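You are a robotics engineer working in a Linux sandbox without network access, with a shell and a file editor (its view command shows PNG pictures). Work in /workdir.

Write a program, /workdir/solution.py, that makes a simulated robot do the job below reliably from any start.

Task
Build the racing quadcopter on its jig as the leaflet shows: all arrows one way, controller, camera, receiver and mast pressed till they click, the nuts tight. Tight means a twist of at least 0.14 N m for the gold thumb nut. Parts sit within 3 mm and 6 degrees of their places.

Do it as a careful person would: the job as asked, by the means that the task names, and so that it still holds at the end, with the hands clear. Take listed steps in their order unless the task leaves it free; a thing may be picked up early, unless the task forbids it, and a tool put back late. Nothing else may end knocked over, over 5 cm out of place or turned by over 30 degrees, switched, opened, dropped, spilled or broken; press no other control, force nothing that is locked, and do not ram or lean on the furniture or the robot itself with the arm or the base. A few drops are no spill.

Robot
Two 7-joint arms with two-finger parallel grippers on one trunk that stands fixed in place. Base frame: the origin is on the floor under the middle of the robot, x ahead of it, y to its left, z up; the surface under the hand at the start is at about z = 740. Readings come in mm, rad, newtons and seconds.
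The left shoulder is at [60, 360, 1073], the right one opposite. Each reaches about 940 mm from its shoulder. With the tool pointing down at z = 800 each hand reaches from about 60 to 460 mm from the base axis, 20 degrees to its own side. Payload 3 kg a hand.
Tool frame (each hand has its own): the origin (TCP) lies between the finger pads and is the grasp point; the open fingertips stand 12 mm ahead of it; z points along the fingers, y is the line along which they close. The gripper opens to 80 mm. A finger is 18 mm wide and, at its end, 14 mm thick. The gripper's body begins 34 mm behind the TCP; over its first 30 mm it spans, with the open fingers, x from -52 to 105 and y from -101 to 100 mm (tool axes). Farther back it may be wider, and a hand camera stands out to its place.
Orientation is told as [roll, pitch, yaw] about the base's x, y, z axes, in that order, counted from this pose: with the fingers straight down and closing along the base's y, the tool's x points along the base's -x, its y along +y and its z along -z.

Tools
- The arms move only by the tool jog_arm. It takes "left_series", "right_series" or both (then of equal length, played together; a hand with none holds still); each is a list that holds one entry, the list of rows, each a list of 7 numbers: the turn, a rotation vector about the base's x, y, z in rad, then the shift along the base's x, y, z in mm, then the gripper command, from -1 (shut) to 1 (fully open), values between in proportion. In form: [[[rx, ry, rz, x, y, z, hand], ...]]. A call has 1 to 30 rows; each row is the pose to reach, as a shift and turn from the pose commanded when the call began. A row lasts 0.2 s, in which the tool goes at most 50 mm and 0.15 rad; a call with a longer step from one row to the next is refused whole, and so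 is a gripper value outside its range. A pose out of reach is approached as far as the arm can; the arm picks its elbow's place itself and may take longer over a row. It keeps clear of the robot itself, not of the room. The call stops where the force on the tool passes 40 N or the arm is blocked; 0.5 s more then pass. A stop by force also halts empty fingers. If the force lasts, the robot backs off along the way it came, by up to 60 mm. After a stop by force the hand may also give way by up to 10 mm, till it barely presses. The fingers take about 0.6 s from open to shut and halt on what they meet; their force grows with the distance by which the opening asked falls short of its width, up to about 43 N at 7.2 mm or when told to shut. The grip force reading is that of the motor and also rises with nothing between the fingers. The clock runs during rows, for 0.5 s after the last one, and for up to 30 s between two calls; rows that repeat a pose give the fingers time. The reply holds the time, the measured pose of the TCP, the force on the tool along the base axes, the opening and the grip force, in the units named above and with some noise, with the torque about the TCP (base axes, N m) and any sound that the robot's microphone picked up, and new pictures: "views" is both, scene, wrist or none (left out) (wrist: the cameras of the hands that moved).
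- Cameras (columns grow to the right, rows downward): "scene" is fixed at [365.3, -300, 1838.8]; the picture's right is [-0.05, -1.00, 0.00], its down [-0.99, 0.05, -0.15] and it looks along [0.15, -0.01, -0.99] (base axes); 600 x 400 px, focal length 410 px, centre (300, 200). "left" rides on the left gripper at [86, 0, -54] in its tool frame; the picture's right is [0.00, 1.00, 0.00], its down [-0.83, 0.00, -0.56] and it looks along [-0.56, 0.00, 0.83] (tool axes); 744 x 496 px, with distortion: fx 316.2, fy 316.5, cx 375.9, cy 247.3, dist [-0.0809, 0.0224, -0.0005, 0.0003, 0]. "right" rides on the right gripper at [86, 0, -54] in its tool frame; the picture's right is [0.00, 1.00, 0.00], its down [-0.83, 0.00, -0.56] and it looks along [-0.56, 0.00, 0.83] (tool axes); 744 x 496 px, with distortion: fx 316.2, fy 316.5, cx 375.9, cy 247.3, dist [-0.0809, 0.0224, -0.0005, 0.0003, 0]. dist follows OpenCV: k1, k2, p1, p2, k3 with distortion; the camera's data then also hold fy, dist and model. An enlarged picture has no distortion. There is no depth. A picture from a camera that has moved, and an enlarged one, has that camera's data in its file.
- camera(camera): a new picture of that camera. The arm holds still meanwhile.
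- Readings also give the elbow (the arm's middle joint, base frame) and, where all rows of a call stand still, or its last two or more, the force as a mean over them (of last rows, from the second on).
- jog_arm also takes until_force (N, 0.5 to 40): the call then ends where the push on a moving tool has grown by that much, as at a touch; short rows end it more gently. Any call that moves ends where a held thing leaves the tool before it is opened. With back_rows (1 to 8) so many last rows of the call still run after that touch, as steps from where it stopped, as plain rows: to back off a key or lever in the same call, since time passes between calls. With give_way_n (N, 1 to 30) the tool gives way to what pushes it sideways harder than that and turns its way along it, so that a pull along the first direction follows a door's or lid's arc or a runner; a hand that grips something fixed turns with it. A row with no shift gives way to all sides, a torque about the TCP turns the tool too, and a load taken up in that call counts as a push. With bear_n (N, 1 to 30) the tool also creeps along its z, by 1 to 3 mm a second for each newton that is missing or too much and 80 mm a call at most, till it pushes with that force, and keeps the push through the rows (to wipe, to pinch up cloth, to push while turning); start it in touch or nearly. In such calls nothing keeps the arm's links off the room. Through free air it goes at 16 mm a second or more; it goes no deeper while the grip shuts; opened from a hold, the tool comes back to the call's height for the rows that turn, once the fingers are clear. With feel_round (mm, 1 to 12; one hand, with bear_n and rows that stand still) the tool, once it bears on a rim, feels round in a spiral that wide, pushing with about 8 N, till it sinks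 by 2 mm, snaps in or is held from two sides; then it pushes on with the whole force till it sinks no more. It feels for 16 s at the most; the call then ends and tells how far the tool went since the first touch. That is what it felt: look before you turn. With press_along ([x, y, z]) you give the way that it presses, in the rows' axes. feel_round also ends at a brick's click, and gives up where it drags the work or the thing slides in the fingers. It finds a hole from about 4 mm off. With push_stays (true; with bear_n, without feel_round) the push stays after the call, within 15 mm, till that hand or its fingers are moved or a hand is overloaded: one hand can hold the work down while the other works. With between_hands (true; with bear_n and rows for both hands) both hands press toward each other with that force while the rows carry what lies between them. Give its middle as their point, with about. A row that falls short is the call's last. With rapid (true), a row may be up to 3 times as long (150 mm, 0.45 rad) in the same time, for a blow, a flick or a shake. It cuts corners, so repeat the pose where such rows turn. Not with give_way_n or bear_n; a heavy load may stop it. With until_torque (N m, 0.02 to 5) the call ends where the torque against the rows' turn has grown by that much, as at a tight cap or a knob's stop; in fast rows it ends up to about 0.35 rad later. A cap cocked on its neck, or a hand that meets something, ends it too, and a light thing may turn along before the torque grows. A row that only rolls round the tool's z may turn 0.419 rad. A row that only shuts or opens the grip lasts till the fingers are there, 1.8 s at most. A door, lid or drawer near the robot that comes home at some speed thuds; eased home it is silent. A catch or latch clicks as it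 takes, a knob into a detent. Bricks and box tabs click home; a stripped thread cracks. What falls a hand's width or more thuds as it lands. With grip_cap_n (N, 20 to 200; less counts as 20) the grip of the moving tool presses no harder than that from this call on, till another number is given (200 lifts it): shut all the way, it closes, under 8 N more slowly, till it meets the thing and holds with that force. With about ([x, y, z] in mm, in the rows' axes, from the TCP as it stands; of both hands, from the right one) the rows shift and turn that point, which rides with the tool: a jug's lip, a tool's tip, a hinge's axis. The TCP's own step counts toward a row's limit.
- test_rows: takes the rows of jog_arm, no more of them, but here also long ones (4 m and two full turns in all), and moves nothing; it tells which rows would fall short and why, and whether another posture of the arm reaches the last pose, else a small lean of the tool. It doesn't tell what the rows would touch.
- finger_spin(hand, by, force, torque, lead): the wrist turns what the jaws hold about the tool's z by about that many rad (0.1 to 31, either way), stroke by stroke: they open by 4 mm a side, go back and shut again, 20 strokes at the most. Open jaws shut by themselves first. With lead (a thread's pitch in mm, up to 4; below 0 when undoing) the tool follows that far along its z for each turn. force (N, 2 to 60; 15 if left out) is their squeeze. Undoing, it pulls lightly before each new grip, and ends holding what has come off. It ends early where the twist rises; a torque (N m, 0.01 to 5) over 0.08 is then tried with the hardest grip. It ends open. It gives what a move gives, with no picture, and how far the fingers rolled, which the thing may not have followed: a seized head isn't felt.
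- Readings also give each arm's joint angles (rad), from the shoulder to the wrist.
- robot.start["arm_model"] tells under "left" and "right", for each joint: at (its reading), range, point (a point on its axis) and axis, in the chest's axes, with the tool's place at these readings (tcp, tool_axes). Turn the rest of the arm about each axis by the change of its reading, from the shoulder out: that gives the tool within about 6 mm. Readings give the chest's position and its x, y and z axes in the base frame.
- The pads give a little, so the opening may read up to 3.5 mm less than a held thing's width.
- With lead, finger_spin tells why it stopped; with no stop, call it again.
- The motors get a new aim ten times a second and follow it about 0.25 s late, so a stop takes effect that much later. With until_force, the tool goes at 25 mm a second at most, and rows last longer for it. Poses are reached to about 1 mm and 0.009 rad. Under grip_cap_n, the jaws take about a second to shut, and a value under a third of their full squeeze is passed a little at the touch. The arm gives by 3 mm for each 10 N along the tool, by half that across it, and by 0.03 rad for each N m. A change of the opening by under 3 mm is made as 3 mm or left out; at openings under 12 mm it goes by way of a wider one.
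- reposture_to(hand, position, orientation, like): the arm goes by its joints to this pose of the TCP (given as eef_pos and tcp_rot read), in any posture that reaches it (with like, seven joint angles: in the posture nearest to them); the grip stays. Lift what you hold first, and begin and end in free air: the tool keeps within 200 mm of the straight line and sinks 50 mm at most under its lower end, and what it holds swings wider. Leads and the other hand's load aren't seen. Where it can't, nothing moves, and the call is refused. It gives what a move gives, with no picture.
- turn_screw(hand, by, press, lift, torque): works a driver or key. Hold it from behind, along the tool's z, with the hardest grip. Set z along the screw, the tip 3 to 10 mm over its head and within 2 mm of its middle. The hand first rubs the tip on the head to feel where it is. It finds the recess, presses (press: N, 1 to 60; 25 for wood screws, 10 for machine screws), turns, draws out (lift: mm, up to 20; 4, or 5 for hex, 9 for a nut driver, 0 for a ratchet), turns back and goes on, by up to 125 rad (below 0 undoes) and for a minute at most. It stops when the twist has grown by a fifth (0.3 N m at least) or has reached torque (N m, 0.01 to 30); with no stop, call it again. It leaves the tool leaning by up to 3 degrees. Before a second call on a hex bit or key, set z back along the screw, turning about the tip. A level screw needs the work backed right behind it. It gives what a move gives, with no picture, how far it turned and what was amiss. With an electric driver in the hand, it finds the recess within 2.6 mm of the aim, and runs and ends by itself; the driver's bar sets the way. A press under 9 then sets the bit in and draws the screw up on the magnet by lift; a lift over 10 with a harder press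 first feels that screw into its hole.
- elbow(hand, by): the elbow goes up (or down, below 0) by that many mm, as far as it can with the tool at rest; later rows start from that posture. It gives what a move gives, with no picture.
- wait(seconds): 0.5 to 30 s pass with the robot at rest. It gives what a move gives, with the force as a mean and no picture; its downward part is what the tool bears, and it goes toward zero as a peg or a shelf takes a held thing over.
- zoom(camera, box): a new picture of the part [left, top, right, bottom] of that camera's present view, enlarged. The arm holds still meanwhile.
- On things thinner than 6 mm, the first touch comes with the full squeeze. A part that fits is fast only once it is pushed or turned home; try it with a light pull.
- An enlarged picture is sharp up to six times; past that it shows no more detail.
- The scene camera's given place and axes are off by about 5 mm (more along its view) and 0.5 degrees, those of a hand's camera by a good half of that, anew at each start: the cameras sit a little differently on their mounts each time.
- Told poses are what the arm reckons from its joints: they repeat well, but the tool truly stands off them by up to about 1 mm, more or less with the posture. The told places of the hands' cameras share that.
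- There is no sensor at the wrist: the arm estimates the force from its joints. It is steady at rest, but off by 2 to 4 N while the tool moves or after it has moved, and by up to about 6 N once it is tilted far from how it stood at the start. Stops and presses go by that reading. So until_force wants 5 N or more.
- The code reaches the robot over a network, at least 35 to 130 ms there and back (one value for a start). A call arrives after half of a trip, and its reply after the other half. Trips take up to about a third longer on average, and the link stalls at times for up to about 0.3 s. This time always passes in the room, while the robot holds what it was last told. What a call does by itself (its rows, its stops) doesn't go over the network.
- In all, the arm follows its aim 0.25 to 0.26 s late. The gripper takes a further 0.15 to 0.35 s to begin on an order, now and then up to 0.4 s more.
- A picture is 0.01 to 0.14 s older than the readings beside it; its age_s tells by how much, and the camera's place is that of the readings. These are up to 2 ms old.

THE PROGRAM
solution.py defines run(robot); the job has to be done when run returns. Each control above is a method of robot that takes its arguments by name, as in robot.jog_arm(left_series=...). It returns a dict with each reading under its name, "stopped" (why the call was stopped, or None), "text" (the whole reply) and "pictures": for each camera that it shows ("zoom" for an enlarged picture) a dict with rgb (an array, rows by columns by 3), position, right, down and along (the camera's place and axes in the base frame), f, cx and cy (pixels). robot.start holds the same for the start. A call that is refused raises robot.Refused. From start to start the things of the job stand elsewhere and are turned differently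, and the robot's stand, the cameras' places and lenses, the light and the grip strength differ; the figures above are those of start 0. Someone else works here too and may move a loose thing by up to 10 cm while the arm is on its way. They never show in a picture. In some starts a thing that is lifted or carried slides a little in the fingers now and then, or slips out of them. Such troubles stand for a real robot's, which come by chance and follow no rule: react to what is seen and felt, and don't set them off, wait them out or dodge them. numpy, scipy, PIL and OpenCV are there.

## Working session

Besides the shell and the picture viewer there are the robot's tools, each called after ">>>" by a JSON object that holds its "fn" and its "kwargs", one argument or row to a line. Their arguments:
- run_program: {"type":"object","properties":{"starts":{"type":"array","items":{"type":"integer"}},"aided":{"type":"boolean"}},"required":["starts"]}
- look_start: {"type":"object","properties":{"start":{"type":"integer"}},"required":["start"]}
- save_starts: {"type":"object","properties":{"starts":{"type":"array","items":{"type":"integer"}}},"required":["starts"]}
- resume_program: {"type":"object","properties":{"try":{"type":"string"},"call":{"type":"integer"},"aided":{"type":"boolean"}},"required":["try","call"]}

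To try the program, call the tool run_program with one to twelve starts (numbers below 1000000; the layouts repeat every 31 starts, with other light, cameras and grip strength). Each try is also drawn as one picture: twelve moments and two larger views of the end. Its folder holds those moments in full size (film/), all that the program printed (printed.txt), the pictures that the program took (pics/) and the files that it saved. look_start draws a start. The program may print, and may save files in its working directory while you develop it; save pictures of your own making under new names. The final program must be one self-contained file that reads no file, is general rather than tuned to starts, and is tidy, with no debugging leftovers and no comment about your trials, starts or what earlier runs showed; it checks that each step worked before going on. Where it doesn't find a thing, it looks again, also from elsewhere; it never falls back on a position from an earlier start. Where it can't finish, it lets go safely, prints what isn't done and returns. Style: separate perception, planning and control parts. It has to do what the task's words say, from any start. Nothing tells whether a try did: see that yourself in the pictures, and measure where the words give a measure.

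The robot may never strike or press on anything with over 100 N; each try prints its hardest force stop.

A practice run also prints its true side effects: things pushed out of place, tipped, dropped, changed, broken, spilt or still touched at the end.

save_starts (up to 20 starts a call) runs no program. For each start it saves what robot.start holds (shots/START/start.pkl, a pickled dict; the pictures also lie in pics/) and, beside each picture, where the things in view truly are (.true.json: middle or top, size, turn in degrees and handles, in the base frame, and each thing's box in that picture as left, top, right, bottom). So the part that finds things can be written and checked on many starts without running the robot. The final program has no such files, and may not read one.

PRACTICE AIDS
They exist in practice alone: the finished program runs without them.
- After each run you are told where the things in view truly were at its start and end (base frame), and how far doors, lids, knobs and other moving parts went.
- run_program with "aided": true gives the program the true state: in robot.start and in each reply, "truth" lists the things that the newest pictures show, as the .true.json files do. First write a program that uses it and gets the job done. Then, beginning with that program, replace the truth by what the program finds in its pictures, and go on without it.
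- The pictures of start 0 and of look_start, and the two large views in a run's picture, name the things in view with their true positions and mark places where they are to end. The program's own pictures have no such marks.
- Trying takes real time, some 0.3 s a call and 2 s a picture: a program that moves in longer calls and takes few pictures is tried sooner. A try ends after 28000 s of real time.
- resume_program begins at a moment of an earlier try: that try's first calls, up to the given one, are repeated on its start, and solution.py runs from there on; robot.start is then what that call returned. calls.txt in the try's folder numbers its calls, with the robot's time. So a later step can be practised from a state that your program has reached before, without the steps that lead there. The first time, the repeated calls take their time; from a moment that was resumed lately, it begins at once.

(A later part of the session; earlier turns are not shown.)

```bash
cd /workdir; cat src/k_* src/l_* src/m_*
```

```text
# =====================================================================================
# Control, part 1: an arm with its gripper and camera
# =====================================================================================

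GRIP_CAP = 60.0  # above the full squeeze; it only makes the fingers shut more gently


def camera_pose(picture):
    pose = shift(*picture["position"])
    axes = np.array([picture["right"], picture["down"], picture["along"]]).T
    pose[:3, :3] = Rotation.from_matrix(axes).as_matrix()
    return pose


class Dropped(Exception):
    """The part has left the fingers."""


class Hand:
    """Moves count from the measured pose, so that each one also makes up for what the one before fell short."""

    def __init__(self, robot, side):
        self.robot, self.side, self.arm = robot, side, Arm(robot.start, side)
        self.opening, self.load, self.least_width, self.sounds = FULLY_OPEN, None, 0.0, ""
        self.read(robot.start)
        picture = robot.start["pictures"][side]
        self.mount = inverse(self.pose) @ camera_pose(picture)
        self.lens, self.neutral = View(picture, np.eye(4)), table_colour([picture["rgb"]])

    def read(self, reply):
        def reading(name):
            return np.array(reply[f"{self.side}_{name}"], float)

        self.pose = np.eye(4)
        self.pose[:3, :3] = Rotation.from_euler("xyz", reading("tcp_rot")).as_matrix() @ TOOL_DOWN[:3, :3]
        self.pose[:3, 3] = reading("eef_pos")
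        self.joints, self.width = reading("joint angles"), float(reading("width"))
        self.force = reading("force")  #dev
        self.stopped, self.sounds = reply["stopped"], self.sounds + str(reply.get("heard") or "")
        log.reply(self, reply)  #dev
        if self.load and self.width < self.least_width:
            raise Dropped

    def use(self, tool, **arguments):
        self.read(getattr(self.robot, tool)(hand=self.side, **arguments))

    def jog(self, steps, **options):
        """One call with these steps (a shift, then a turn) from the present aim. Returns why it stopped, or None."""
        grip = float(np.clip(2 * self.opening / FULLY_OPEN - 1, -1, 1))
        rows = [[float(number) for number in (*step[3:], *step[:3], grip)] for step in steps]
        log.call(self, rows, options)  #dev
        self.read(self.robot.jog_arm(**{f"{self.side}_series": [rows]}, **options))
        return self.stopped

    def follow(self, poses, **options):
        """Goes through the poses. Returns why it did not get to the last one, or None."""
        poses = list(poses)
        while poses:
            poses = subdivided(self.pose, poses[0]) + poses[1:]
            steps = [step_between(self.pose, pose) for pose in poses[:30]]
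            steps = list(itertools.takewhile(lambda step: norm(step[3:]) < 2.9, steps))
            if self.jog(steps, **options):
                return self.stopped
            miss, poses = step_between(self.pose, poses[len(steps) - 1]), poses[len(steps):]
            if norm(miss[:3]) > 15 or norm(miss[3:]) > 0.12:
                return "the arm fell short"
        return None

    def swing(self, pose, joints):
        """Goes by the joints to a pose and posture. Returns why it stopped, or None.

        With a load it goes in stages, as the arm would choose another posture to keep that from tilting on a long way.
        """
        stages = 1 + int(np.abs(joints - self.joints).max() / 1.0) * bool(self.load)
        way = np.linspace(self.joints, joints, stages + 1)[1:]
        return next(filter(None, map(self.reposture, [*self.arm.forward(way)[0][:-1], pose], way)), None)

    def reposture(self, pose, joints):
        orientation = Rotation.from_matrix((pose @ TOOL_DOWN)[:3, :3]).as_euler("xyz")
        try:
            log.call(self, [np.r_[pose[:3, 3], joints]], "swing")  #dev
            self.use("reposture_to", position=pose[:3, 3].tolist(), orientation=orientation.tolist(),
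                     like=joints.tolist())
        except self.robot.Refused:
            log.say("refused", self.side, self.pose[:3, 3].round(), pose[:3, 3].round())  #dev
            way = np.linspace(self.joints, joints, 3 + int(np.abs(joints - self.joints).max() / 0.06))
            return self.follow([*self.arm.forward(way[1:-1])[0], pose])
        return self.stopped or ("the arm fell short" if norm((pose - self.pose)[:3, 3]) > 15 else None)

    def go(self, pose, **options):
        return self.follow(leg(self.pose, pose), **options)

    def creep(self, pose, stride, **options):
        """Goes straight to the pose in rows of about that length."""
        step = step_between(self.pose, pose)
        count = int(np.clip(np.ceil(max(norm(step[:3]) / stride, norm(step[3:]) / 0.05)), 1, 30))
        return self.jog([step * (k + 1) / count for k in range(count)], **options)

    def hold_still(self, rows=1):
        self.jog(np.zeros((rows, 6)))

    def touch(self, pose, stride, force, near):
        """Creeps toward the pose till the hand meets something, and returns whether it did.

        The force reading wanders, so a stop that is not near the height expected counts only if it comes twice.
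        """
        for _ in range(4):
            height = self.pose[2, 3]
            if not self.creep(pose, stride, until_force=force):
                return False
            if self.pose[2, 3] < near or self.pose[2, 3] > height - 0.4:
                break
        return True

    def grip(self, opening):
        """Moves the fingers; a stop by force halts them, so the order is then given again."""
        self.opening = opening
        for _ in range(3):
            if not self.jog(np.zeros((1, 6)), grip_cap_n=GRIP_CAP):
                break

    def look(self, around=None):
        """A picture; enlarged to show these points, if any are given."""
        camera = self.pose @ self.mount
        if around is None:
            picture = self.robot.camera(camera=self.side)["pictures"][self.side]
        else:
            pixels = np.clip(self.lens.pixels(apply(inverse(camera), around)), 0, self.lens.size)
            share = np.clip((np.ptp(pixels, axis=0) / self.lens.size).max(), 1 / 6, 0.999)
            half = share * self.lens.size / 2
            middle = np.clip((pixels.min(0) + pixels.max(0)) / 2, half, self.lens.size - half)
            edges = np.r_[middle - half, middle + half].tolist()
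            picture = self.robot.zoom(camera=self.side, box=edges)["pictures"]["zoom"]
        view = View(picture, camera, [(hand_shape(round(self.width)), self.pose)], self.neutral)
        log.view(self, view, picture)  #dev
        return view
# =====================================================================================
# Control, part 2: moving the arms about, and looking for things
# =====================================================================================

STATIONS = {  # for each round of looking: the camera's place from the jig, how steeply it looks down, and its turn
    "right": [[(-220, -230, 80, 0), (30, -240, 65, 0), (10, 0, 65, 0), (-220, 30, 80, 0)],
              [(-280, -120, 88, 0), (-100, -240, 75, -35), (90, -230, 58, -20), (-90, 60, 75, 20)]],
    "left": [[(-220, 390, 80, 0), (-110, 220, 68, 0), (10, 400, 65, 0)],
             [(-270, 280, 88, 0), (-100, 430, 75, -25), (70, 330, 58, 0)]]}


class Unfinished(Exception):
    """The job cannot go on."""


class Rig:
    """The two arms. One works while the other one is parked, and an empty hand travels open."""

    def __init__(self, robot, world):
        self.hands = {side: Hand(robot, side) for side in PARKS}
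        left, right = (hand.arm for hand in self.hands.values())
        self.planners = {"left": Planner(world, left, right), "right": Planner(world, right, left)}
        self.working, self.knocks = self.hands["left"], 0

    def lift_clear(self, hand, least=0.0):
        planner = self.planners[hand.side]
        widths = [hand.width] if hand.load else [hand.width, (hand.width + FULLY_OPEN) / 2, FULLY_OPEN]
        heights = [planner.hover(hand.pose, width, hand.load, least)[2, 3] - hand.pose[2, 3] for width in widths]
        if max(heights) > 0.5:
            hand.go(raised(hand.pose, max(heights)))

    def travel(self, hand, *poses):
        """Takes the hand to the first pose, in free air, in a stance that suits the rest. Returns whether it did."""
        if self.working not in (None, hand):
            self.park()
        self.working = hand
        self.lift_clear(hand)
        if not hand.load and hand.opening < FULLY_OPEN:
            hand.grip(FULLY_OPEN)
        stops = self.planners[hand.side].route(hand.pose, hand.joints, poses, hand.width, hand.load)
        stopped = stops and any(hand.swing(*stop) for stop in stops)
        if stopped or not stops:  #dev
            log.say("travel", hand.side, stopped and hand.stopped or stopped or "no route", hand.pose[:3, 3].round(), poses[0][:3, 3].round())  #dev
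        if stopped:
            self.knocks += "force" in (hand.stopped or "")
            hand.hold_still(3)
            hand.go(raised(hand.pose, 15))
            if self.knocks > 3:
                raise Unfinished("something that cannot be made out is in the hand's way")
        return bool(stops) and not stopped

    def park(self):
        hand = self.working
        for _ in range(3):
            if self.working is None or self.travel(hand, PARKS[hand.side]):
                self.working = None
                return
            hand.go(raised(hand.pose, 40))
        raise Unfinished(f"the {hand.side} arm finds no way back")


class Scout:
    """Takes pictures, and keeps the world up to date with them."""

    def __init__(self, rig, world):
        self.rig, self.world = rig, world

    def look_from(self, hand, place, elevation, yaw=0.0, leeway=180):
        """A picture from that place of the camera, or from so much nearer; None if the hand cannot get there."""
        planner, back = self.rig.planners[hand.side], unit((hand.arm.shoulder - place) * [1, 1, 0])
        pose = turn(z=yaw) @ turn(y=elevation + np.arcsin((TOOL_DOWN @ hand.mount)[2, 2])) @ TOOL_DOWN
        for distance in range(0, leeway + 1, 20):
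            pose[:3, 3] = place + distance * back - pose[:3, :3] @ hand.mount[:3, 3]
            if hand.arm.stretch(pose) < EASY_STRETCH and planner.reaches(pose):
                if planner.headroom([pose], FULLY_OPEN, None)[0] < 0 and self.rig.travel(hand, pose):
                    hand.hold_still()
                    return hand.look()
        return None

    def look_at(self, place, count=2):
        """Up to so many pictures of a place on the table, from different sides."""
        views, bearings = [], []
        tall = [thing for thing in self.world.things
                if thing.high[2] > place[2] + 35 and norm((thing.middle - place)[:2]) > thing.shape.radius / 2]
        for hand in sorted(self.rig.hands.values(),
                           key=lambda hand: norm((place - hand.arm.shoulder)[:2]) - 150 * (hand is self.rig.working)):
            ahead = np.arctan2(*(place - hand.arm.shoulder)[1::-1])
            for elevation, aside in itertools.product((68, 56, 44), (-20, 20, 0, -50, 50)):
                bearing = ahead + aside * DEG
                eye = place - apply(turn(z=bearing) @ turn(y=elevation * DEG), (250, 0, 0))
                hidden = any(thing.hides(place + 15 * UP, eye) for thing in tall)
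                if len(views) < count and not hidden and all(abs(bearing - other) > 0.3 for other in bearings):
                    view = self.look_from(hand, eye, elevation * DEG, bearing, 0)
                    views, bearings = (views + [view], bearings + [bearing]) if view else (views, bearings)
            if views:
                break
        return views

    def tour(self, hand, number):
        """Pictures of the hand's side of the table, each with the tool's pose."""
        shots = []
        for x, y, elevation, yaw in STATIONS[hand.side][number]:
            view = self.look_from(hand, self.world.jig.middle + [x, y, 330], elevation * DEG, yaw * DEG)
            shots += [(hand.pose, view)] if view else []
        return shots

    def find_jig(self):
        world, hand, views = self.world, self.rig.hands["right"], []
        ahead = hand.arm.shoulder * [1, 1, 0] + [440, 140, world.level + 340]
        world.jig = Thing("jig", shift(*ahead[:2] + [150, 0], world.level), 1.0)
        for y in (0, 170, -130):
            views += filter(None, [self.look_from(hand, ahead + [0, y, 0], 65 * DEG)])
            entry = find_wooden("jig", views, world.level, world.jig.middle)
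            log("jig", entry.pose[:3, 3], entry.score)  #dev
            if entry.score > 0.55:
                world.jig.put(entry.pose, 1.0)
                return world.things.append(world.jig)
        raise Unfinished("the jig is not to be seen")

    def survey(self):
        """Finds the jig, sets the cameras right by it and by the fingers, and then finds everything else."""
        world, hands, shots, finger_views = self.world, list(self.rig.hands.values()), [], []
        self.find_jig()
        for number, hand in enumerate(hands):
            own = self.tour(hand, 0)
            finger_views.append(mount_from_fingers(hand.look(apply(hand.pose, FINGERS.corners * 1.1)), hand.pose))
            hand.mount, hand.neutral = finger_views[-1].camera, table_colour([view.rgb for _, view in own])
            shots += [(number, tool, view) for tool, view in own]
        views = [view for _, _, view in shots]

        def remount():
            for number, tool, view in shots:
                view.camera, view.neutral, view.mask = tool @ hands[number].mount, hands[number].neutral, None

        remount()
        pose = find_wooden("jig", views, world.level, world.jig.middle).pose
        (hands[0].mount, hands[1].mount), pose = calibrate([hand.mount for hand in hands], finger_views, shots, pose)
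        world.jig.put(flat(*pose[:3, 3], yaw_of(pose)), 0.3)
        world.level = pose[2, 3]
        remount()
        find_everything(world, views)
        log("missing", KIT - Counter(thing.kind for thing in world.things), [(t.kind, t.middle.round()) for t in world.things if t.kind not in KIT], world.walls)  #dev
        for kind in self.missing_kinds():
            self.follow_hints(kind, 1)
        if self.missing_kinds():
            self.look_around(1)
        log.dump(world)  #dev

    def missing_kinds(self):
        return [kind for kind in SEARCH_ORDER if self.world.missing(kind)]

    def look_around(self, number):
        hands = sorted(self.rig.hands.values(), key=lambda hand: hand is not self.rig.working)
        self.take_stock([view for hand in hands for _, view in self.tour(hand, number)])

    def follow_hints(self, kind, wanted):
        """Takes a closer look at doubtful finds of a kind, as long as so many of it are missing."""
        for _ in range(3):
            hints = [hint for hint in self.world.hints if hint.kind == kind]
< truncated lines 296-464 >
...and.pose, 10), 4)
        self.rig.lift_clear(hand)

    def carry(self, hand, plan):
        """Takes the load above the first tool pose of a plan that the arm gets to, and returns the plan's entry.

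        An entry is (tool pose, least height above it, anything else, later tool poses).
        The plan is made anew if the part slides.
        """
        for _ in range(4):
            for entry in itertools.islice(plan(), 10):
                above = self.rig.planners[hand.side].hover(entry[0], hand.width + 1.5, hand.load, entry[1])
                if self.rig.travel(hand, above, entry[0], *entry[3:]):
                    break
            else:
                return None
            hold = hand.load.hold
            if self.scout.measure_load(hand):
                return entry[0], entry[0] @ hold, entry[2]
        return None

    def set_down(self, hand, goal, avoid=()):
        """Puts the load on a free spot of the table."""
        def plan():
            ways = self.tactics.ways_to_be_rid_of(hand.side, hand.load, hand.pose, goal, avoid)
            return ((tool, 10, pose) for tool, pose in ways)

        thing, entry = hand.load.thing, self.carry(hand, plan)
        if entry is None:
            raise Unfinished(f"there is no place to set the {thing.kind} down")
        tool, planned, rest = entry
        log("set down", thing.kind, rest[:3, 3], round(np.arcsin(tool[2, 0]) / DEG), round(heading_of(tool) / DEG))  #dev
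        sunk = lowest(thing.shape, planned) - lowest(thing.shape, tool @ hand.load.hold)
        floor = tool[2, 3] + sunk
        if not hand.touch(raised(tool, sunk + 3), 4, 7, 0):
            hand.touch(raised(tool, sunk - 0.4), 1.2, 6, floor + 1.5)
        load = hand.load
        self.let_go(hand, thing, opening_for(load), rest, 2.0)
        if load.pinch.skew:
            self.scout.find_again(thing, thing.middle)

    def draw_near(self, hand, target):
        """Draws a far part toward the robot with the end of the motor arm in the hand."""
        things = self.world.others(target, hand.load.thing)
        entry = self.carry(hand, lambda: ((stroke.start, 25, stroke.pull, shift(*stroke.pull) @ stroke.start)
                                          for stroke in self.tactics.strokes(target, hand.load, things)))
        if entry:
            _, hoe, pull = entry
            tool = hoe @ inverse(hand.load.hold)
            log("stroke", target.kind, target.middle.round(), pull.round(), round(np.arcsin(hoe[2, 0]) / DEG), round(hand.arm.stretch(tool)))  #dev
            hand.creep(raised(tool, 15), 5)
            if hand.touch(tool, 3, 6, 0):
                tool = raised(tool, hand.pose[2, 3] - tool[2, 3] + 1.5)
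            hand.creep(shift(*pull) @ tool, 6, until_force=12)
            target.put(shift(*(hand.pose - tool)[:2, 3]) @ target.pose, 10.0)
            hand.creep(shift(*-6 * unit(pull) + 12 * UP) @ hand.pose, 4)
        self.set_down(hand, self.tactics.last_seat(hand.load.thing), [target])
        if entry:
            self.scout.find_again(target, target.middle)

    def line_up(self, hand, seat, tool):
        """Measures the load and the build in one picture from just over the pins. Returns the tool's pose to seat."""
        shape = hand.load.thing.shape
        hand.creep(raised(tool, seat.entry + 6), 5, until_force=9)
        hand.hold_still()
        corners, home = shape.corners * 1.15, self.world.jig.pose @ seat.pose
        view = hand.look(np.vstack([apply(hand.pose @ hand.load.hold, corners), apply(home, corners),
                                    apply(home, box(-35, 35, -35, 35, 0, 0))]))
        self.scout.measure_load(hand, view)
        home = build_fit(self.world, view.behind([(shape, hand.pose @ hand.load.hold)])).pose @ seat.pose
        if seat.kind in ROUND:
            home = home @ turn(z=wrap(heading_of(hand.pose) - heading_of(home @ inverse(hand.load.hold))))
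        return home @ inverse(hand.load.hold)

    def lower(self, hand, seat, tool, feel):
        """Lowers the load over its pins, feeling round for them if allowed. Returns whether it went down."""
        proud = tool[2, 3] + STANDS_PROUD[seat.fastening]
        for height in (4.0, 2.2, 0.8):
            hand.creep(raised(tool, seat.entry + height), 3)
        hand.sounds = ""
        if not hand.touch(raised(tool, seat.entry - 4), 1.0, 6, proud):
            hand.touch(raised(tool, -2.5), 3, 9, proud)
        elif feel and hand.pose[2, 3] > proud:
            hand.jog(np.zeros((2, 6)), bear_n=9, feel_round=3)
            log.say("felt", seat.kind, (hand.pose - tool)[:3, 3], hand.stopped)  #dev
            if norm((hand.pose - tool)[:2, 3]) > 4.5:  # it slid off beside the pins
                return False
            tool[:2, 3] = hand.pose[:2, 3]
        log("  down", step_between(tool, hand.pose) * [1, 1, 1, 57, 57, 57], hand.force)  #dev
        return hand.pose[2, 3] < proud

    def press_home(self, hand, tool):
        """Presses the load, harder each time, and returns whether it clicked."""
        for force in (27, 31, 34):
            if not hand.sounds:
                hand.creep(raised(tool, -14), 1.5, until_force=force)
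                log("  pressed", step_between(tool, hand.pose) * [1, 1, 1, 57, 57, 57], hand.force, hand.sounds)  #dev
        return bool(hand.sounds)

    def tighten(self, hand, opening, home):
        """Lets the nut go on its stud, centres the fingers on it and runs it down. Returns whether it stayed on.

        The hand never lifts a nut that it has spun, as the whole build would come along.
        """
        load, hand.load = hand.load, None
        x, y, height = (hand.pose @ load.hold)[:3, 3]
        tool = flat(x, y, height + NUT_GRIP, heading_of(hand.pose)) @ TOOL_DOWN
        for _ in range(3):
            hand.grip(opening)
            hand.creep(tool, 3)
            hand.grip(0.0)
            log("  nut", hand.width, hand.pose[:3, 3] - home[:3, 3])  #dev
            if abs(hand.width - load.pinch.width) > 3.5:
                return False
            for _ in range(SPINS):
                hand.use("finger_spin", by=25, force=15, torque=NUT_TORQUE, lead=NUT_LEAD)
                log("  spun", hand.pose[:3, 3] - home[:3, 3], hand.stopped)  #dev
                if hand.stopped:
                    break
            if SPINS < 3: return True  #dev
            if "torque asked for" in (hand.stopped or ""):
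                return True
            log.say("not tight", hand.stopped)  #dev
            tool[2, 3] = np.clip(hand.pose[2, 3], home[2, 3] + NUT_GRIP, height + NUT_GRIP)
        print("A nut may not be tight.")
        return True

    def leave_on_seat(self, hand, seat, opening):
        """Lets go of a part that has gone down its pins, and makes sure that it sits there."""
        thing, home = hand.load.thing, self.world.jig.pose @ seat.pose
        seated = seat.fastening != "thread" or self.tighten(hand, opening, home)
        self.let_go(hand, thing, opening, home, 0.0)
        if seated and (seat.fastening or self.scout.finds_seated(hand, seat)):
            thing.seat = seat
            log("SEATED", seat.kind)  #dev
        else:
            log.say("not seated", seat.kind)  #dev
            self.scout.find_again(thing, thing.middle)

    def fit(self, hand, seat):
        """Brings the load over its pins, lowers it onto them and makes it fast.

        If that fails, the load is set aside and the build is looked over.
        """
        world, thing, planner = self.world, hand.load.thing, self.rig.planners[hand.side]
        for tool, opening in itertools.islice(self.tactics.seat_poses(seat, hand.load, hand.pose), 6):
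            above = planner.hover(raised(tool, seat.entry), hand.width + 1.5, hand.load)
            if self.rig.travel(hand, above, tool):
                break
        else:
            return self.set_down(hand, seat)
        home = world.jig.pose @ seat.pose
        for number, nudge in enumerate(NUDGES):
            tool = moved(self.line_up(hand, seat, tool), [0, 0, 0, 0, 0, nudge])
            seated = shift(*(home - tool @ hand.load.hold)[:3, 3]) @ tool
            if hand.load.pinch.skew or hand_rise(world, seated[None], opening, world.others(thing))[0] > 2:
                log.say("slid too far", seat.kind)  #dev
                break
            if self.lower(hand, seat, tool, number > 0) and (seat.fastening != "click" or self.press_home(hand, tool)):
                return self.leave_on_seat(hand, seat, opening)
            log.say("no entry", seat.kind, round(hand.pose[2, 3] - tool[2, 3], 1))  #dev
            hand.creep(raised(hand.pose, tool[2, 3] + seat.entry + 4 - hand.pose[2, 3]), 4)
        self.rig.lift_clear(hand, 10)
        self.set_down(hand, seat)
        return self.scout.take_stock(self.scout.look_at(home[:3, 3]))


# =====================================================================================
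# Control, part 4: the order of work
# =====================================================================================

TABLE_LEVEL = 740.0  # roughly; the jig's pictures tell it better


class Job:
    def __init__(self, robot):
        self.world = World(TABLE_LEVEL)
        log.world = self.world  #dev
        self.rig = Rig(robot, self.world)
        self.scout, self.tactics = Scout(self.rig, self.world), Tactics(self.world, self.rig.planners)
        self.handler = Handler(self.rig, self.scout, self.tactics)
        self.tidied, self.tried = Counter(), Counter()

    def advance(self, thing, goal, at_once, waiting=()):
        """One step toward using a part for its goal or, if not at once, toward having it ready on a free spot.

        Waiting are the parts for whose sake this is done. Returns whether there was anything that could be done.
        """
        cover = [other for other in self.world.loose() if other not in (thing, *waiting) and other.lies_on(thing)]
        hand = None if cover else self.handler.approach(thing, goal, at_once)
        if hand is None:
            return self.make_way(thing, cover, (*waiting, thing))
        place = thing.middle
        try:
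            move = self.handler.take(hand, thing, goal, at_once)
            if move and move.direct:
                (self.handler.draw_near if isinstance(goal, Thing) else self.handler.fit)(hand, goal)
            elif move:
                self.handler.set_down(hand, goal, waiting)
        except Dropped:
            log.say("dropped", thing.kind, hand.pose[:3, 3].round())  #dev
            hand.load = None
            self.scout.find_again(thing, np.r_[hand.pose[:2, 3], self.world.level])
        if "plate" in thing.kind and self.scout.missing_kinds():
            self.scout.take_stock(self.scout.look_at(place))
        return True

    def move_aside(self, blockers, waiting):
        return any(self.advance(other, self.tactics.last_seat(other), False, waiting)
                   for other in sorted(blockers or [], key=lambda other: other.middle[0]) if other not in waiting)

    def make_way(self, thing, cover, waiting):
        """One step toward getting at a part: moves another aside, looks again, or draws it nearer with a motor arm."""
        tactics, hoes = self.tactics, [hoe for hoe in self.world.loose(*HOES) if hoe not in waiting]
        log("blocked", thing.kind, thing.middle.round(), [other.kind for other in waiting])  #dev
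        if len(waiting) > 4:
            return False
        if self.move_aside(cover or tactics.pinch_blockers(thing), waiting):
            return True
        if thing.doubt > SECOND_LOOK:
            self.scout.review(thing)
            return True
        blockers = tactics.stroke_blockers(thing) if hoes and not cover else None
        log("  stroke blockers", blockers and [other.kind for other in blockers])  #dev
        if blockers is None:
            return False
        if self.move_aside(blockers, waiting):
            return True
        if np.isinf(tactics.least_stroke_cost(thing)):
            return False
        start = self.rig.hands[tactics.nearest_side(thing)].pose
        hoes.sort(key=lambda hoe: norm(hoe.middle - thing.middle) + 500 * tactics.awkward(hoe)
                  - 1000 * any(tactics.direct_moves(hoe, thing, start)))
        return any(self.advance(hoe, thing, True, waiting) for hoe in hoes)

    def tidy(self, seat):
        """Moves those parts to free spots that lie on the jig, or that would be hard to take at their turn."""
        stuck = []
        while True:
            things = [thing for thing in self.world.loose()
                      if thing not in stuck and self.tidied[thing.kind] < 6 + 3 * KIT[thing.kind]
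                      and (thing.reaches_over(self.world.jig) and thing.kind != seat.kind
                           or self.tactics.awkward(thing))]
            if not things:
                return
            thing = min(things, key=lambda thing: thing.middle[0])
            log("tidy", thing.kind, thing.middle.round())  #dev
            if self.advance(thing, self.tactics.last_seat(thing), False):
                self.tidied[thing.kind] += 1
            else:
                stuck.append(thing)

    def work_on(self, seat):
        """One step toward filling the first open seat, unless it turns out that an earlier one is open again."""
        self.tidy(seat)
        if not self.world.loose(seat.kind):
            self.scout.search(seat.kind)
        if self.world.open_seats()[0] is not seat:
            return
        home, things = (self.world.jig.pose @ seat.pose)[:3, 3], self.world.loose(seat.kind)
        if not things:
            raise Unfinished(f"no {seat.kind} is to be seen")
        things.sort(key=lambda thing: norm(thing.middle - home) + 60 * self.tried[thing])
        self.tried[things[0]] += 1
        if not any(self.advance(thing, seat, True) for thing in things):
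            raise Unfinished(f"the {seat.kind} cannot be reached")

    def build(self):
        """Fills the seats in their order."""
        steps = Counter()
        while seats := self.world.open_seats():
            if len(SEATS) - len(seats) >= LIMIT: break  #dev
            steps[len(seats)] += 1
            if steps[len(seats)] > 16:
                raise Unfinished(f"the {seats[0].kind} does not go onto its place")
            self.work_on(seats[0])

    def withdraw(self):
        """Lowers whatever a hand still holds until it meets something, lets go, and parks the hand."""
        hand = self.rig.working
        if hand and hand.load:
            load, hand.load = hand.load, None
            hand.touch(raised(hand.pose, self.world.level - hand.pose[2, 3]), 6, 6, 0)
            hand.grip(opening_for(load))
        with contextlib.suppress(Unfinished):
            self.rig.park()


def run(robot):
    job = Job(robot)
    try:
        job.scout.survey()
        job.build()
    except Unfinished as trouble:
        print(f"Stopped: {trouble}. Not fitted: {', '.join(seat.kind for seat in job.world.open_seats())}.")
    job.withdraw()
```

```bash
cd /workdir; cat > tmp/h4.py <<'EOF'
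import pickle,numpy as np
res=pickle.load(open('/workdir/tmp/spin2.pkl','rb'))
def summed(a,c,m=.07,th=1):
    def f(b,R):
        RR=R if b['score']<th else R[:1]
        s=RR[int(np.argmax([(r['rs']-a)*r['rn'] for r in RR]))]
        return s if (s['score']-c)*s['n']>(b['score']+m-c)*b['n'] else b
    return f
for a in (.3,.45):
  for c in (.3,.35,.4,.45):
    for m in (.05,.07,.1,.13):
      f=summed(a,c,m); e=np.array([f(b,R)['err'] for _,_,_,b,R in res]); print(a,c,m,[int((e>t).sum()) for t in (3,5,10,20)])
f=summed(.45,.35)
for run,n,kind,b,R in res:
    s=f(b,R)
    if s['err']>6: print(run[:3],run[9:],n,kind[:6],*[f"| {x['err']:.0f} s{x['score']:.2f} n{x['n']} c{x['col']:.2f}" for x in (b,R[0],s)],f"min {min(r['rerr'] for r in R):.0f}")
EOF
python3 tmp/h4.py; grep -n "def outline" -A32 src/d_*; grep -n "def best_step" -A22 src/d_*;  grep -n "def refine" -A14 src/d_*; grep -n "def align" -A45 src/d_*
```

```text
0.3 0.3 0.05 [46, 23, 9, 3]
0.3 0.3 0.07 [41, 21, 8, 3]
0.3 0.3 0.1 [37, 19, 5, 2]
0.3 0.3 0.13 [37, 19, 5, 2]
0.3 0.35 0.05 [45, 22, 8, 3]
0.3 0.35 0.07 [40, 20, 7, 3]
0.3 0.35 0.1 [38, 19, 5, 2]
0.3 0.35 0.13 [37, 19, 5, 2]
0.3 0.4 0.05 [44, 21, 7, 3]
0.3 0.4 0.07 [39, 19, 6, 2]
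0.3 0.4 0.1 [38, 19, 6, 3]
0.3 0.4 0.13 [38, 21, 8, 5]
0.3 0.45 0.05 [43, 20, 7, 3]
0.3 0.45 0.07 [40, 19, 7, 3]
0.3 0.45 0.1 [38, 20, 7, 4]
0.3 0.45 0.13 [39, 22, 9, 6]
0.45 0.3 0.05 [46, 24, 7, 2]
0.45 0.3 0.07 [42, 23, 7, 2]
0.45 0.3 0.1 [39, 22, 7, 3]
0.45 0.3 0.13 [37, 21, 6, 3]
0.45 0.35 0.05 [46, 24, 7, 2]
0.45 0.35 0.07 [41, 22, 7, 2]
0.45 0.35 0.1 [38, 21, 6, 3]
0.45 0.35 0.13 [37, 21, 6, 3]
0.45 0.4 0.05 [46, 24, 7, 2]
0.45 0.4 0.07 [41, 22, 8, 3]
0.45 0.4 0.1 [38, 21, 7, 4]
0.45 0.4 0.13 [38, 22, 8, 5]
0.45 0.45 0.05 [46, 24, 9, 4]
0.45 0.45 0.07 [41, 22, 9, 4]
0.45 0.45 0.1 [38, 21, 7, 4]
0.45 0.45 0.13 [39, 23, 9, 6]
028 130 24 orange | 7 s0.58 n159 c0.34 | 11 s0.55 n163 c0.35 | 7 s0.58 n159 c0.34 min 6
028 130 25 orange | 7 s0.60 n158 c0.31 | 12 s0.56 n163 c0.32 | 7 s0.60 n158 c0.31 min 2
028 131 21 white  | 3 s0.50 n178 c0.32 | 7 s0.67 n182 c0.33 | 7 s0.67 n182 c0.33 min 4
033 195 38 orange | 32 s0.73 n170 c0.40 | 32 s0.73 n171 c0.41 | 32 s0.73 n170 c0.40 min 2
036 223 19 orange | 3 s0.57 n159 c0.34 | 3 s0.66 n165 c0.34 | 11 s0.63 n176 c0.32 min 3
036 223 114 white  | 8 s0.29 n302 c0.69 | 20 s0.37 n317 c0.75 | 11 s0.37 n308 c0.72 min 5
036 226 49 orange | 2 s0.52 n196 c0.32 | 6 s0.62 n205 c0.34 | 6 s0.71 n213 c0.37 min 4
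036 226 50 orange | 19 s0.70 n172 c0.36 | 19 s0.70 n172 c0.36 | 19 s0.70 n172 c0.36 min 4
036 226 51 orange | 19 s0.70 n172 c0.33 | 19 s0.70 n172 c0.33 | 19 s0.70 n172 c0.33 min 4
038 234 14 orange | 9 s0.64 n133 c0.37 | 9 s0.62 n131 c0.35 | 9 s0.64 n133 c0.37 min 1
038 234 15 orange | 8 s0.67 n131 c0.36 | 8 s0.62 n151 c0.35 | 8 s0.67 n131 c0.36 min 4
038 234 23 white  | 20 s0.63 n164 c0.31 | 21 s0.62 n164 c0.34 | 20 s0.63 n164 c0.31 min 1
038 237 27 orange | 31 s0.45 n159 c0.36 | 30 s0.44 n150 c0.36 | 10 s0.48 n206 c0.50 min 1
038 237 50 orange | 34 s0.57 n130 c0.36 | 34 s0.62 n131 c0.36 | 29 s0.63 n153 c0.35 min 2
038 237 73 orange | 33 s0.62 n131 c0.35 | 33 s0.62 n130 c0.35 | 6 s0.55 n271 c0.58 min 5
038 245 90 white  | 4 s0.39 n310 c0.38 | 3 s0.48 n292 c0.53 | 8 s0.56 n312 c0.48 min 1
038 245 91 white  | 8 s0.57 n317 c0.79 | 10 s0.61 n318 c0.79 | 8 s0.57 n317 c0.79 min 3
136:def outline(shape, pose, view, most):
137-    """The shape's edge points that show in the view: their indices, pixels and normals in the picture."""
138-    seen = shape.edges_seen(apply(inverse(pose), view.eye), most)
139-    seen = seen[view.sees(apply(pose, shape.points[seen]))]
140-    pixels = view.project(apply(pose, shape.points[seen]))
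141-    along = unit(view.project(apply(pose, shape.points[seen] + 0.1 * shape.tangents[seen])) - pixels)
142-    return seen, pixels, along[:, ::-1] * [1, -1]
143-
144-
145-def align(sights, spreads, reaches, most=500):
146-    """Finds the numbers that bring shapes' edges onto the edges in pictures.
147-
148-    A sight is (shape, view, place), where place(numbers) is the shape's pose in the camera's frame.
149-    The numbers start at zero, and are expected to stay within their spreads. Each reach (mm) is one
150-    round of matching. Returns the numbers and the share of edge points that matched.
151-    """
152-    count = len(spreads)
153-    spreads = np.r_[spreads, 0.3]
154-    numbers = np.zeros(count + 1)
155-    for reach in reaches:
156-        matches = []
157-        for shape, view, place in sights:
158-            pose = view.camera @ place(numbers[:count])
159-            seen, pixels, normals = outline(shape, pose, view, most)
160-            if len(seen):
161-                window = float(np.clip(reach * view.scale(apply(pose, shape.middle)), 1.2, 25))
162-                offset, strength, polarity = view.edge_offsets(pixels, normals, window)
163-                matches.append((view, place, shape.points[seen], normals, (pixels * normals).sum(1) + offset,
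164-                                strength, polarity, np.full(len(seen), window)))
165-        if not matches:
166-            return numbers[:count], 0.0
167-
168-        def misses(trial):
234:def best_step(shape, pose, views, steps, reach, most=160):
235-    """The pose after the step that suits the pictures' edges best, and its score."""
236-    poses, scorer = stepped(shape, pose, steps), edge_scorer(shape, pose, views, most)
237-    scores = np.concatenate([scorer(poses[first:first + 1000], reach) for first in range(0, len(poses), 1000)])
238-    return poses[scores.argmax()], scores.max()
188:def refine(shape, pose, views, spreads, reaches=(1.5, 0.8, 0.4, 0.25, 0.25), most=500):
189-    """The pose near this one that fits best; spreads bound its shift and turn along the base's axes."""
190-    pivot = shift(*shape.middle)
191-
192-    def changed(step):
193-        return moved(pose @ pivot, step) @ inverse(pivot)
194-
195-    sights = [(shape, view, lambda step, back=inverse(view.camera): back @ changed(step)) for view in views]
196-    step, score = align(sights, np.array(spreads, float), reaches, most)
197-    return Fit(changed(step), score)
198-
199-
200-def edge_scorer(shape, pose, views, most):
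201-    """A function that tells how well the edges agree with the pictures, for each of many poses near this one."""
202-    middle, outlines = apply(pose, shape.middle), []
145:def align(sights, spreads, reaches, most=500):
146-    """Finds the numbers that bring shapes' edges onto the edges in pictures.
147-
148-    A sight is (shape, view, place), where place(numbers) is the shape's pose in the camera's frame.
149-    The numbers start at zero, and are expected to stay within their spreads. Each reach (mm) is one
150-    round of matching. Returns the numbers and the share of edge points that matched.
151-    """
152-    count = len(spreads)
153-    spreads = np.r_[spreads, 0.3]
154-    numbers = np.zeros(count + 1)
155-    for reach in reaches:
156-        matches = []
157-        for shape, view, place in sights:
158-            pose = view.camera @ place(numbers[:count])
159-            seen, pixels, normals = outline(shape, pose, view, most)
160-            if len(seen):
161-                window = float(np.clip(reach * view.scale(apply(pose, shape.middle)), 1.2, 25))
162-                offset, strength, polarity = view.edge_offsets(pixels, normals, window)
163-                matches.append((view, place, shape.points[seen], normals, (pixels * normals).sum(1) + offset,
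164-                                strength, polarity, np.full(len(seen), window)))
165-        if not matches:
166-            return numbers[:count], 0.0
167-
168-        def misses(trial):
169-            return np.concatenate([(view.pixels(apply(place(trial[:count]), points)) * normals).sum(1)
170-                                   - found + trial[count] * polarity
171-                                   for view, place, points, normals, found, _, polarity, _ in matches])
172-
173-        strength, window = (np.concatenate([match[k] for match in matches]) for k in (5, 7))
174-        trust = strength ** 2 / (strength ** 2 + 0.015 ** 2)
175-        miss = misses(numbers)
176-        slopes = np.stack([(misses(numbers + 1e-3 * step) - miss) * 1e3 for step in np.diag(spreads)], 1)
177-        change = np.zeros(count + 1)
178-        for tolerance in (1.0, 0.6, 0.4, 0.4):
179-            left = miss + slopes @ change
180-            weights = trust / (1 + (left / (tolerance * window)) ** 2) ** 2 / (0.8 + 0.2 * window) ** 2
181-            normal = slopes.T @ (slopes * weights[:, None]) + np.eye(count + 1)
182-            change = -np.linalg.solve(normal, slopes.T @ (weights * miss) + numbers / spreads)
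183-        numbers = numbers + change * spreads
184-    matched = float(np.mean(trust / (1 + ((miss + slopes @ change) / window) ** 4)))
185-    return numbers[:count], matched
186-
187-
188-def refine(shape, pose, views, spreads, reaches=(1.5, 0.8, 0.4, 0.25, 0.25), most=500):
189-    """The pose near this one that fits best; spreads bound its shift and turn along the base's axes."""
190-    pivot = shift(*shape.middle)
```

```bash
cd /workdir; sed -n 150,254p src/l_*; sed -n 1,68p src/m_*
```

```text
        return [kind for kind in SEARCH_ORDER if self.world.missing(kind)]

    def look_around(self, number):
        hands = sorted(self.rig.hands.values(), key=lambda hand: hand is not self.rig.working)
        self.take_stock([view for hand in hands for _, view in self.tour(hand, number)])

    def follow_hints(self, kind, wanted):
        """Takes a closer look at doubtful finds of a kind, as long as so many of it are missing."""
        for _ in range(3):
            hints = [hint for hint in self.world.hints if hint.kind == kind]
            hint = max(hints, key=lambda hint: hint.score, default=None)
            if hint and self.world.missing(kind) >= wanted:
                self.take_stock(self.look_at(apply(hint.pose, SHAPES[kind].middle)))
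                self.world.hints = [other for other in self.world.hints
                                    if norm(other.pose[:3, 3] - hint.pose[:3, 3]) > 40]

    def search(self, kind, near=None):
        """Looks for a part until one more of its kind is known: round the place given, at doubtful finds, all over."""
        missing = self.world.missing(kind)
        if near is not None:
            under = [thing for thing in self.world.fixed() if thing.kind != "leaflet"]
            top = self.world.heights(near[None, :2], ROOMY, under)
            self.take_stock(self.look_at(np.r_[near[:2], min(top[0], self.world.level + 70)], 3))
        for number in (1, 0):
            self.follow_hints(kind, missing)
            if self.world.missing(kind) >= missing:
                self.look_around(number)
        self.follow_hints(kind, missing)

    def take_stock(self, views):
        """Forgets the parts that are no longer where they were, and looks for all that are missing."""
        gone = [thing for thing in self.world.loose() if missed_in(views, thing, self.world)]
        self.world.things = self.world.others(*gone)
        log("stock", "gone", [thing.kind for thing in gone], "missing", self.missing_kinds())  #dev
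        find_parts(self.world, views, self.missing_kinds(), tumbled=True)
        self.check_build(views)

    def check_build(self, views):
        """Takes note of parts that have been knocked off the build, as they can be until the deck plate is on."""
        world = self.world
        built = [thing for thing in world.things if thing.seat and world.open_seats("deck plate")]
        large_unseen = any(SHAPES[kind].radius > 50 for kind in self.missing_kinds())  # it might hide the build
        if not large_unseen and any(knocked_off(views, thing, world) for thing in built):
            views = self.look_at(world.jig.middle + 20 * UP, 3)
            off = [thing for thing in built if knocked_off(views, thing, world)]
            log.say("knocked off", [thing.kind for thing in off])  #dev
            world.things = world.others(*(built if world.occupant(SEATS[0]) in off else off))
            find_parts(world, views, self.missing_kinds(), tumbled=True)

    def find_again(self, thing, near):
        log("find again", thing.kind, near.round())  #dev
        self.world.things = self.world.others(thing)
        self.search(thing.kind, near)

    def review(self, thing):
        """Finds a part afresh from several sides; what was known stands if that neither shows nor rules it out."""
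        world, missing, views = self.world, self.world.missing(thing.kind), self.look_at(thing.middle, 3)
        ruled_out = missed_in(views, thing, world)
        world.things.remove(thing)
        find_parts(world, views, [thing.kind], tumbled=True)
        log("review", thing.kind, ruled_out, world.missing(thing.kind) > missing)  #dev
        if world.missing(thing.kind) > missing and not ruled_out:
            world.things.append(Thing(thing.kind, thing.pose, SECOND_LOOK))

    def inspect(self, hand, thing):
        """Measures a part, and those beside it, from close by. Returns whether it is still there."""
        hand.hold_still()
        view = hand.look(np.vstack([thing.middle + box(-38, 38, -38, 38, 0, 0),
                                    apply(thing.pose, thing.shape.corners * 1.15)]))
        pose, score = close_fit(self.world, thing, view)
        log("inspect", thing.kind, round(score, 2), step_between(thing.pose, pose) * [1, 1, 1, 57, 57, 57])  #dev
        if score < SURE:
            return False
        thing.put(pose, 0.4)
        for other in self.world.loose():
            if other is not thing and other.kind == thing.kind and overlap(thing.kind, pose, other.kind, other.pose):
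                self.world.things.remove(other)
            elif other.doubt > 1 and norm(other.middle - thing.middle) < 60 + other.shape.radius:
                if view.sees(apply(other.pose, other.shape.points)).mean() > 0.7:
                    other_pose, score = close_fit(self.world, other, view)
                    if score > SURE + 0.1:
                        other.put(other_pose, 0.8)
        return True

    def measure_load(self, hand, view=None):
        """Measures how the part lies in the fingers, and returns whether that is much as it was thought to be.

        A part that cannot be made out counts as held askew.
        """
        load = hand.load
        if load.pinch.skew:
            return True
        view = view or hand.look(apply(hand.pose @ load.hold, load.thing.shape.corners * 1.3))
        measured, score = held_fit(view, hand.pose, load)
        hand.load = measured if score > 0.4 else load._replace(pinch=load.pinch._replace(skew=True))
        points = part_points(load.thing.kind)
        return norm(apply(hand.load.hold, points) - apply(load.hold, points)).max() < 3 + load.thing.shape.radius / 25

    def finds_seated(self, hand, seat):
        """Whether a part shows on its seat, from where the hand is or else from farther off."""
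        home = self.world.jig.pose @ seat.pose
        hand.hold_still()
        view = hand.look(apply(home, np.vstack([SHAPES[seat.kind].corners * 1.15, box(-35, 35, -35, 35, 0, 0)])))
        return is_seated(self.world, seat, view) or any(
            is_seated(self.world, seat, view) for view in self.look_at(apply(home, SHAPES[seat.kind].middle)))
# =====================================================================================
# Control, part 3: handling one part
# =====================================================================================

NUT_TORQUE, NUT_LEAD, SPINS = 0.22, 0.8, 4
NUT_GRIP = 15.5  # how high over a nut's underside the tool stands to spin it
STANDS_PROUD = {None: 2.0, "click": 3.5, "thread": 6.2}  # how high over its seat a part may come to rest, by fastening
NUDGES = (0.0, 0.0, 0.015, -0.015)  # how far the part is turned from where it seems to fit, at each try


class Handler:
    def __init__(self, rig, scout, tactics):
        self.rig, self.scout, self.tactics, self.world = rig, scout, tactics, scout.world

    def approach(self, thing, goal, at_once):
        """Brings a hand to where it sees the part from close by, and returns it; None if there is no way to take it."""
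        starts = {side: hand.pose for side, hand in self.rig.hands.items()}
        for side, grasp, _ in itertools.islice(self.tactics.moves(thing, goal, at_once, starts), 6):
            viewpoint = self.rig.planners[side].viewpoint(grasp.pose)
            if self.rig.travel(self.rig.hands[side], viewpoint, grasp.pose):
                return self.rig.hands[side]
        return None

    def take(self, hand, thing, goal, at_once):
        """Picks up the part in front of the hand. Returns the move that it made, or None if the hand is still empty."""
        if not self.scout.inspect(hand, thing):
            log.say("not there", thing.kind, thing.middle.round())  #dev
            return self.scout.find_again(thing, thing.middle)
        for move in itertools.islice(self.tactics.moves(thing, goal, at_once, {hand.side: hand.pose}), 6):
            above = self.rig.planners[hand.side].hover(move.grasp.pose, FULLY_OPEN, None)
            if self.rig.travel(hand, above, move.grasp.pose):
                log("take", thing.kind, hand.side, "direct" if move.direct else "skew" if move.grasp.pinch.skew else "relay", np.round(move.grasp.pinch.point), round(move.grasp.cost, 2), move.grasp.pose[:3, 3], round(np.arcsin(move.grasp.pose[2, 0]) / DEG), round(heading_of(move.grasp.pose) / DEG), round(hand.arm.stretch(move.grasp.pose)))  #dev
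                self.world.misses.append((thing.kind, move.grasp.pinch, thing.middle))
                if self.pinch(hand, thing, move.grasp):
                    self.world.misses.clear()
                    hand.creep(raised(hand.pose, 12), 4)
                    self.rig.lift_clear(hand, 20)
                    self.scout.measure_load(hand)
                    return move
                hand.go(raised(hand.pose, above[2, 3] - hand.pose[2, 3]))
                return self.scout.take_stock([hand.look()])
        return None

    def pinch(self, hand, thing, grasp):
        """Lowers the fingers round the part and shuts them. Returns whether they hold it."""
        height, pinch = grasp.pose[2, 3], grasp.pinch
        feel = ("plate" in thing.kind
                and finger_rise(self.world, grasp.pose[None], grasp.opening, self.world.others(thing))[0] > -1.5)
        hand.grip(grasp.opening)
        if (hand.touch(raised(grasp.pose, 3), 5, 9, 0)
                or hand.touch(raised(grasp.pose, -4 * feel), 1.0, 5, height + 1.5)):
            if hand.pose[2, 3] > height + 2 + 1.5 * feel:
                log.say("bumped", thing.kind, (hand.pose - grasp.pose)[:3, 3])  #dev
                return False
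            hand.creep(raised(hand.pose, 1.1), 2)
        elif feel:
            hand.creep(grasp.pose, 2)
        load = load_of(thing, hand.pose, pinch)
        hand.grip(0.0)
        log("gripped", hand.width, round(pinch.width, 1))  #dev
        thinnest = 1 if thing.kind in HOES else 7  # a part in a skew pinch may turn its thin side to the pads
        least = thinnest if pinch.skew else max(1, pinch.width - 4.5)
        if not least < hand.width < pinch.width + 2.5 + 6 * pinch.skew:
            log.say("missed", thing.kind, hand.width)  #dev
            hand.grip(grasp.opening)
            return False
        hand.load, hand.least_width = load, thinnest if pinch.skew else max(1, hand.width - 4.5)
        return True
```

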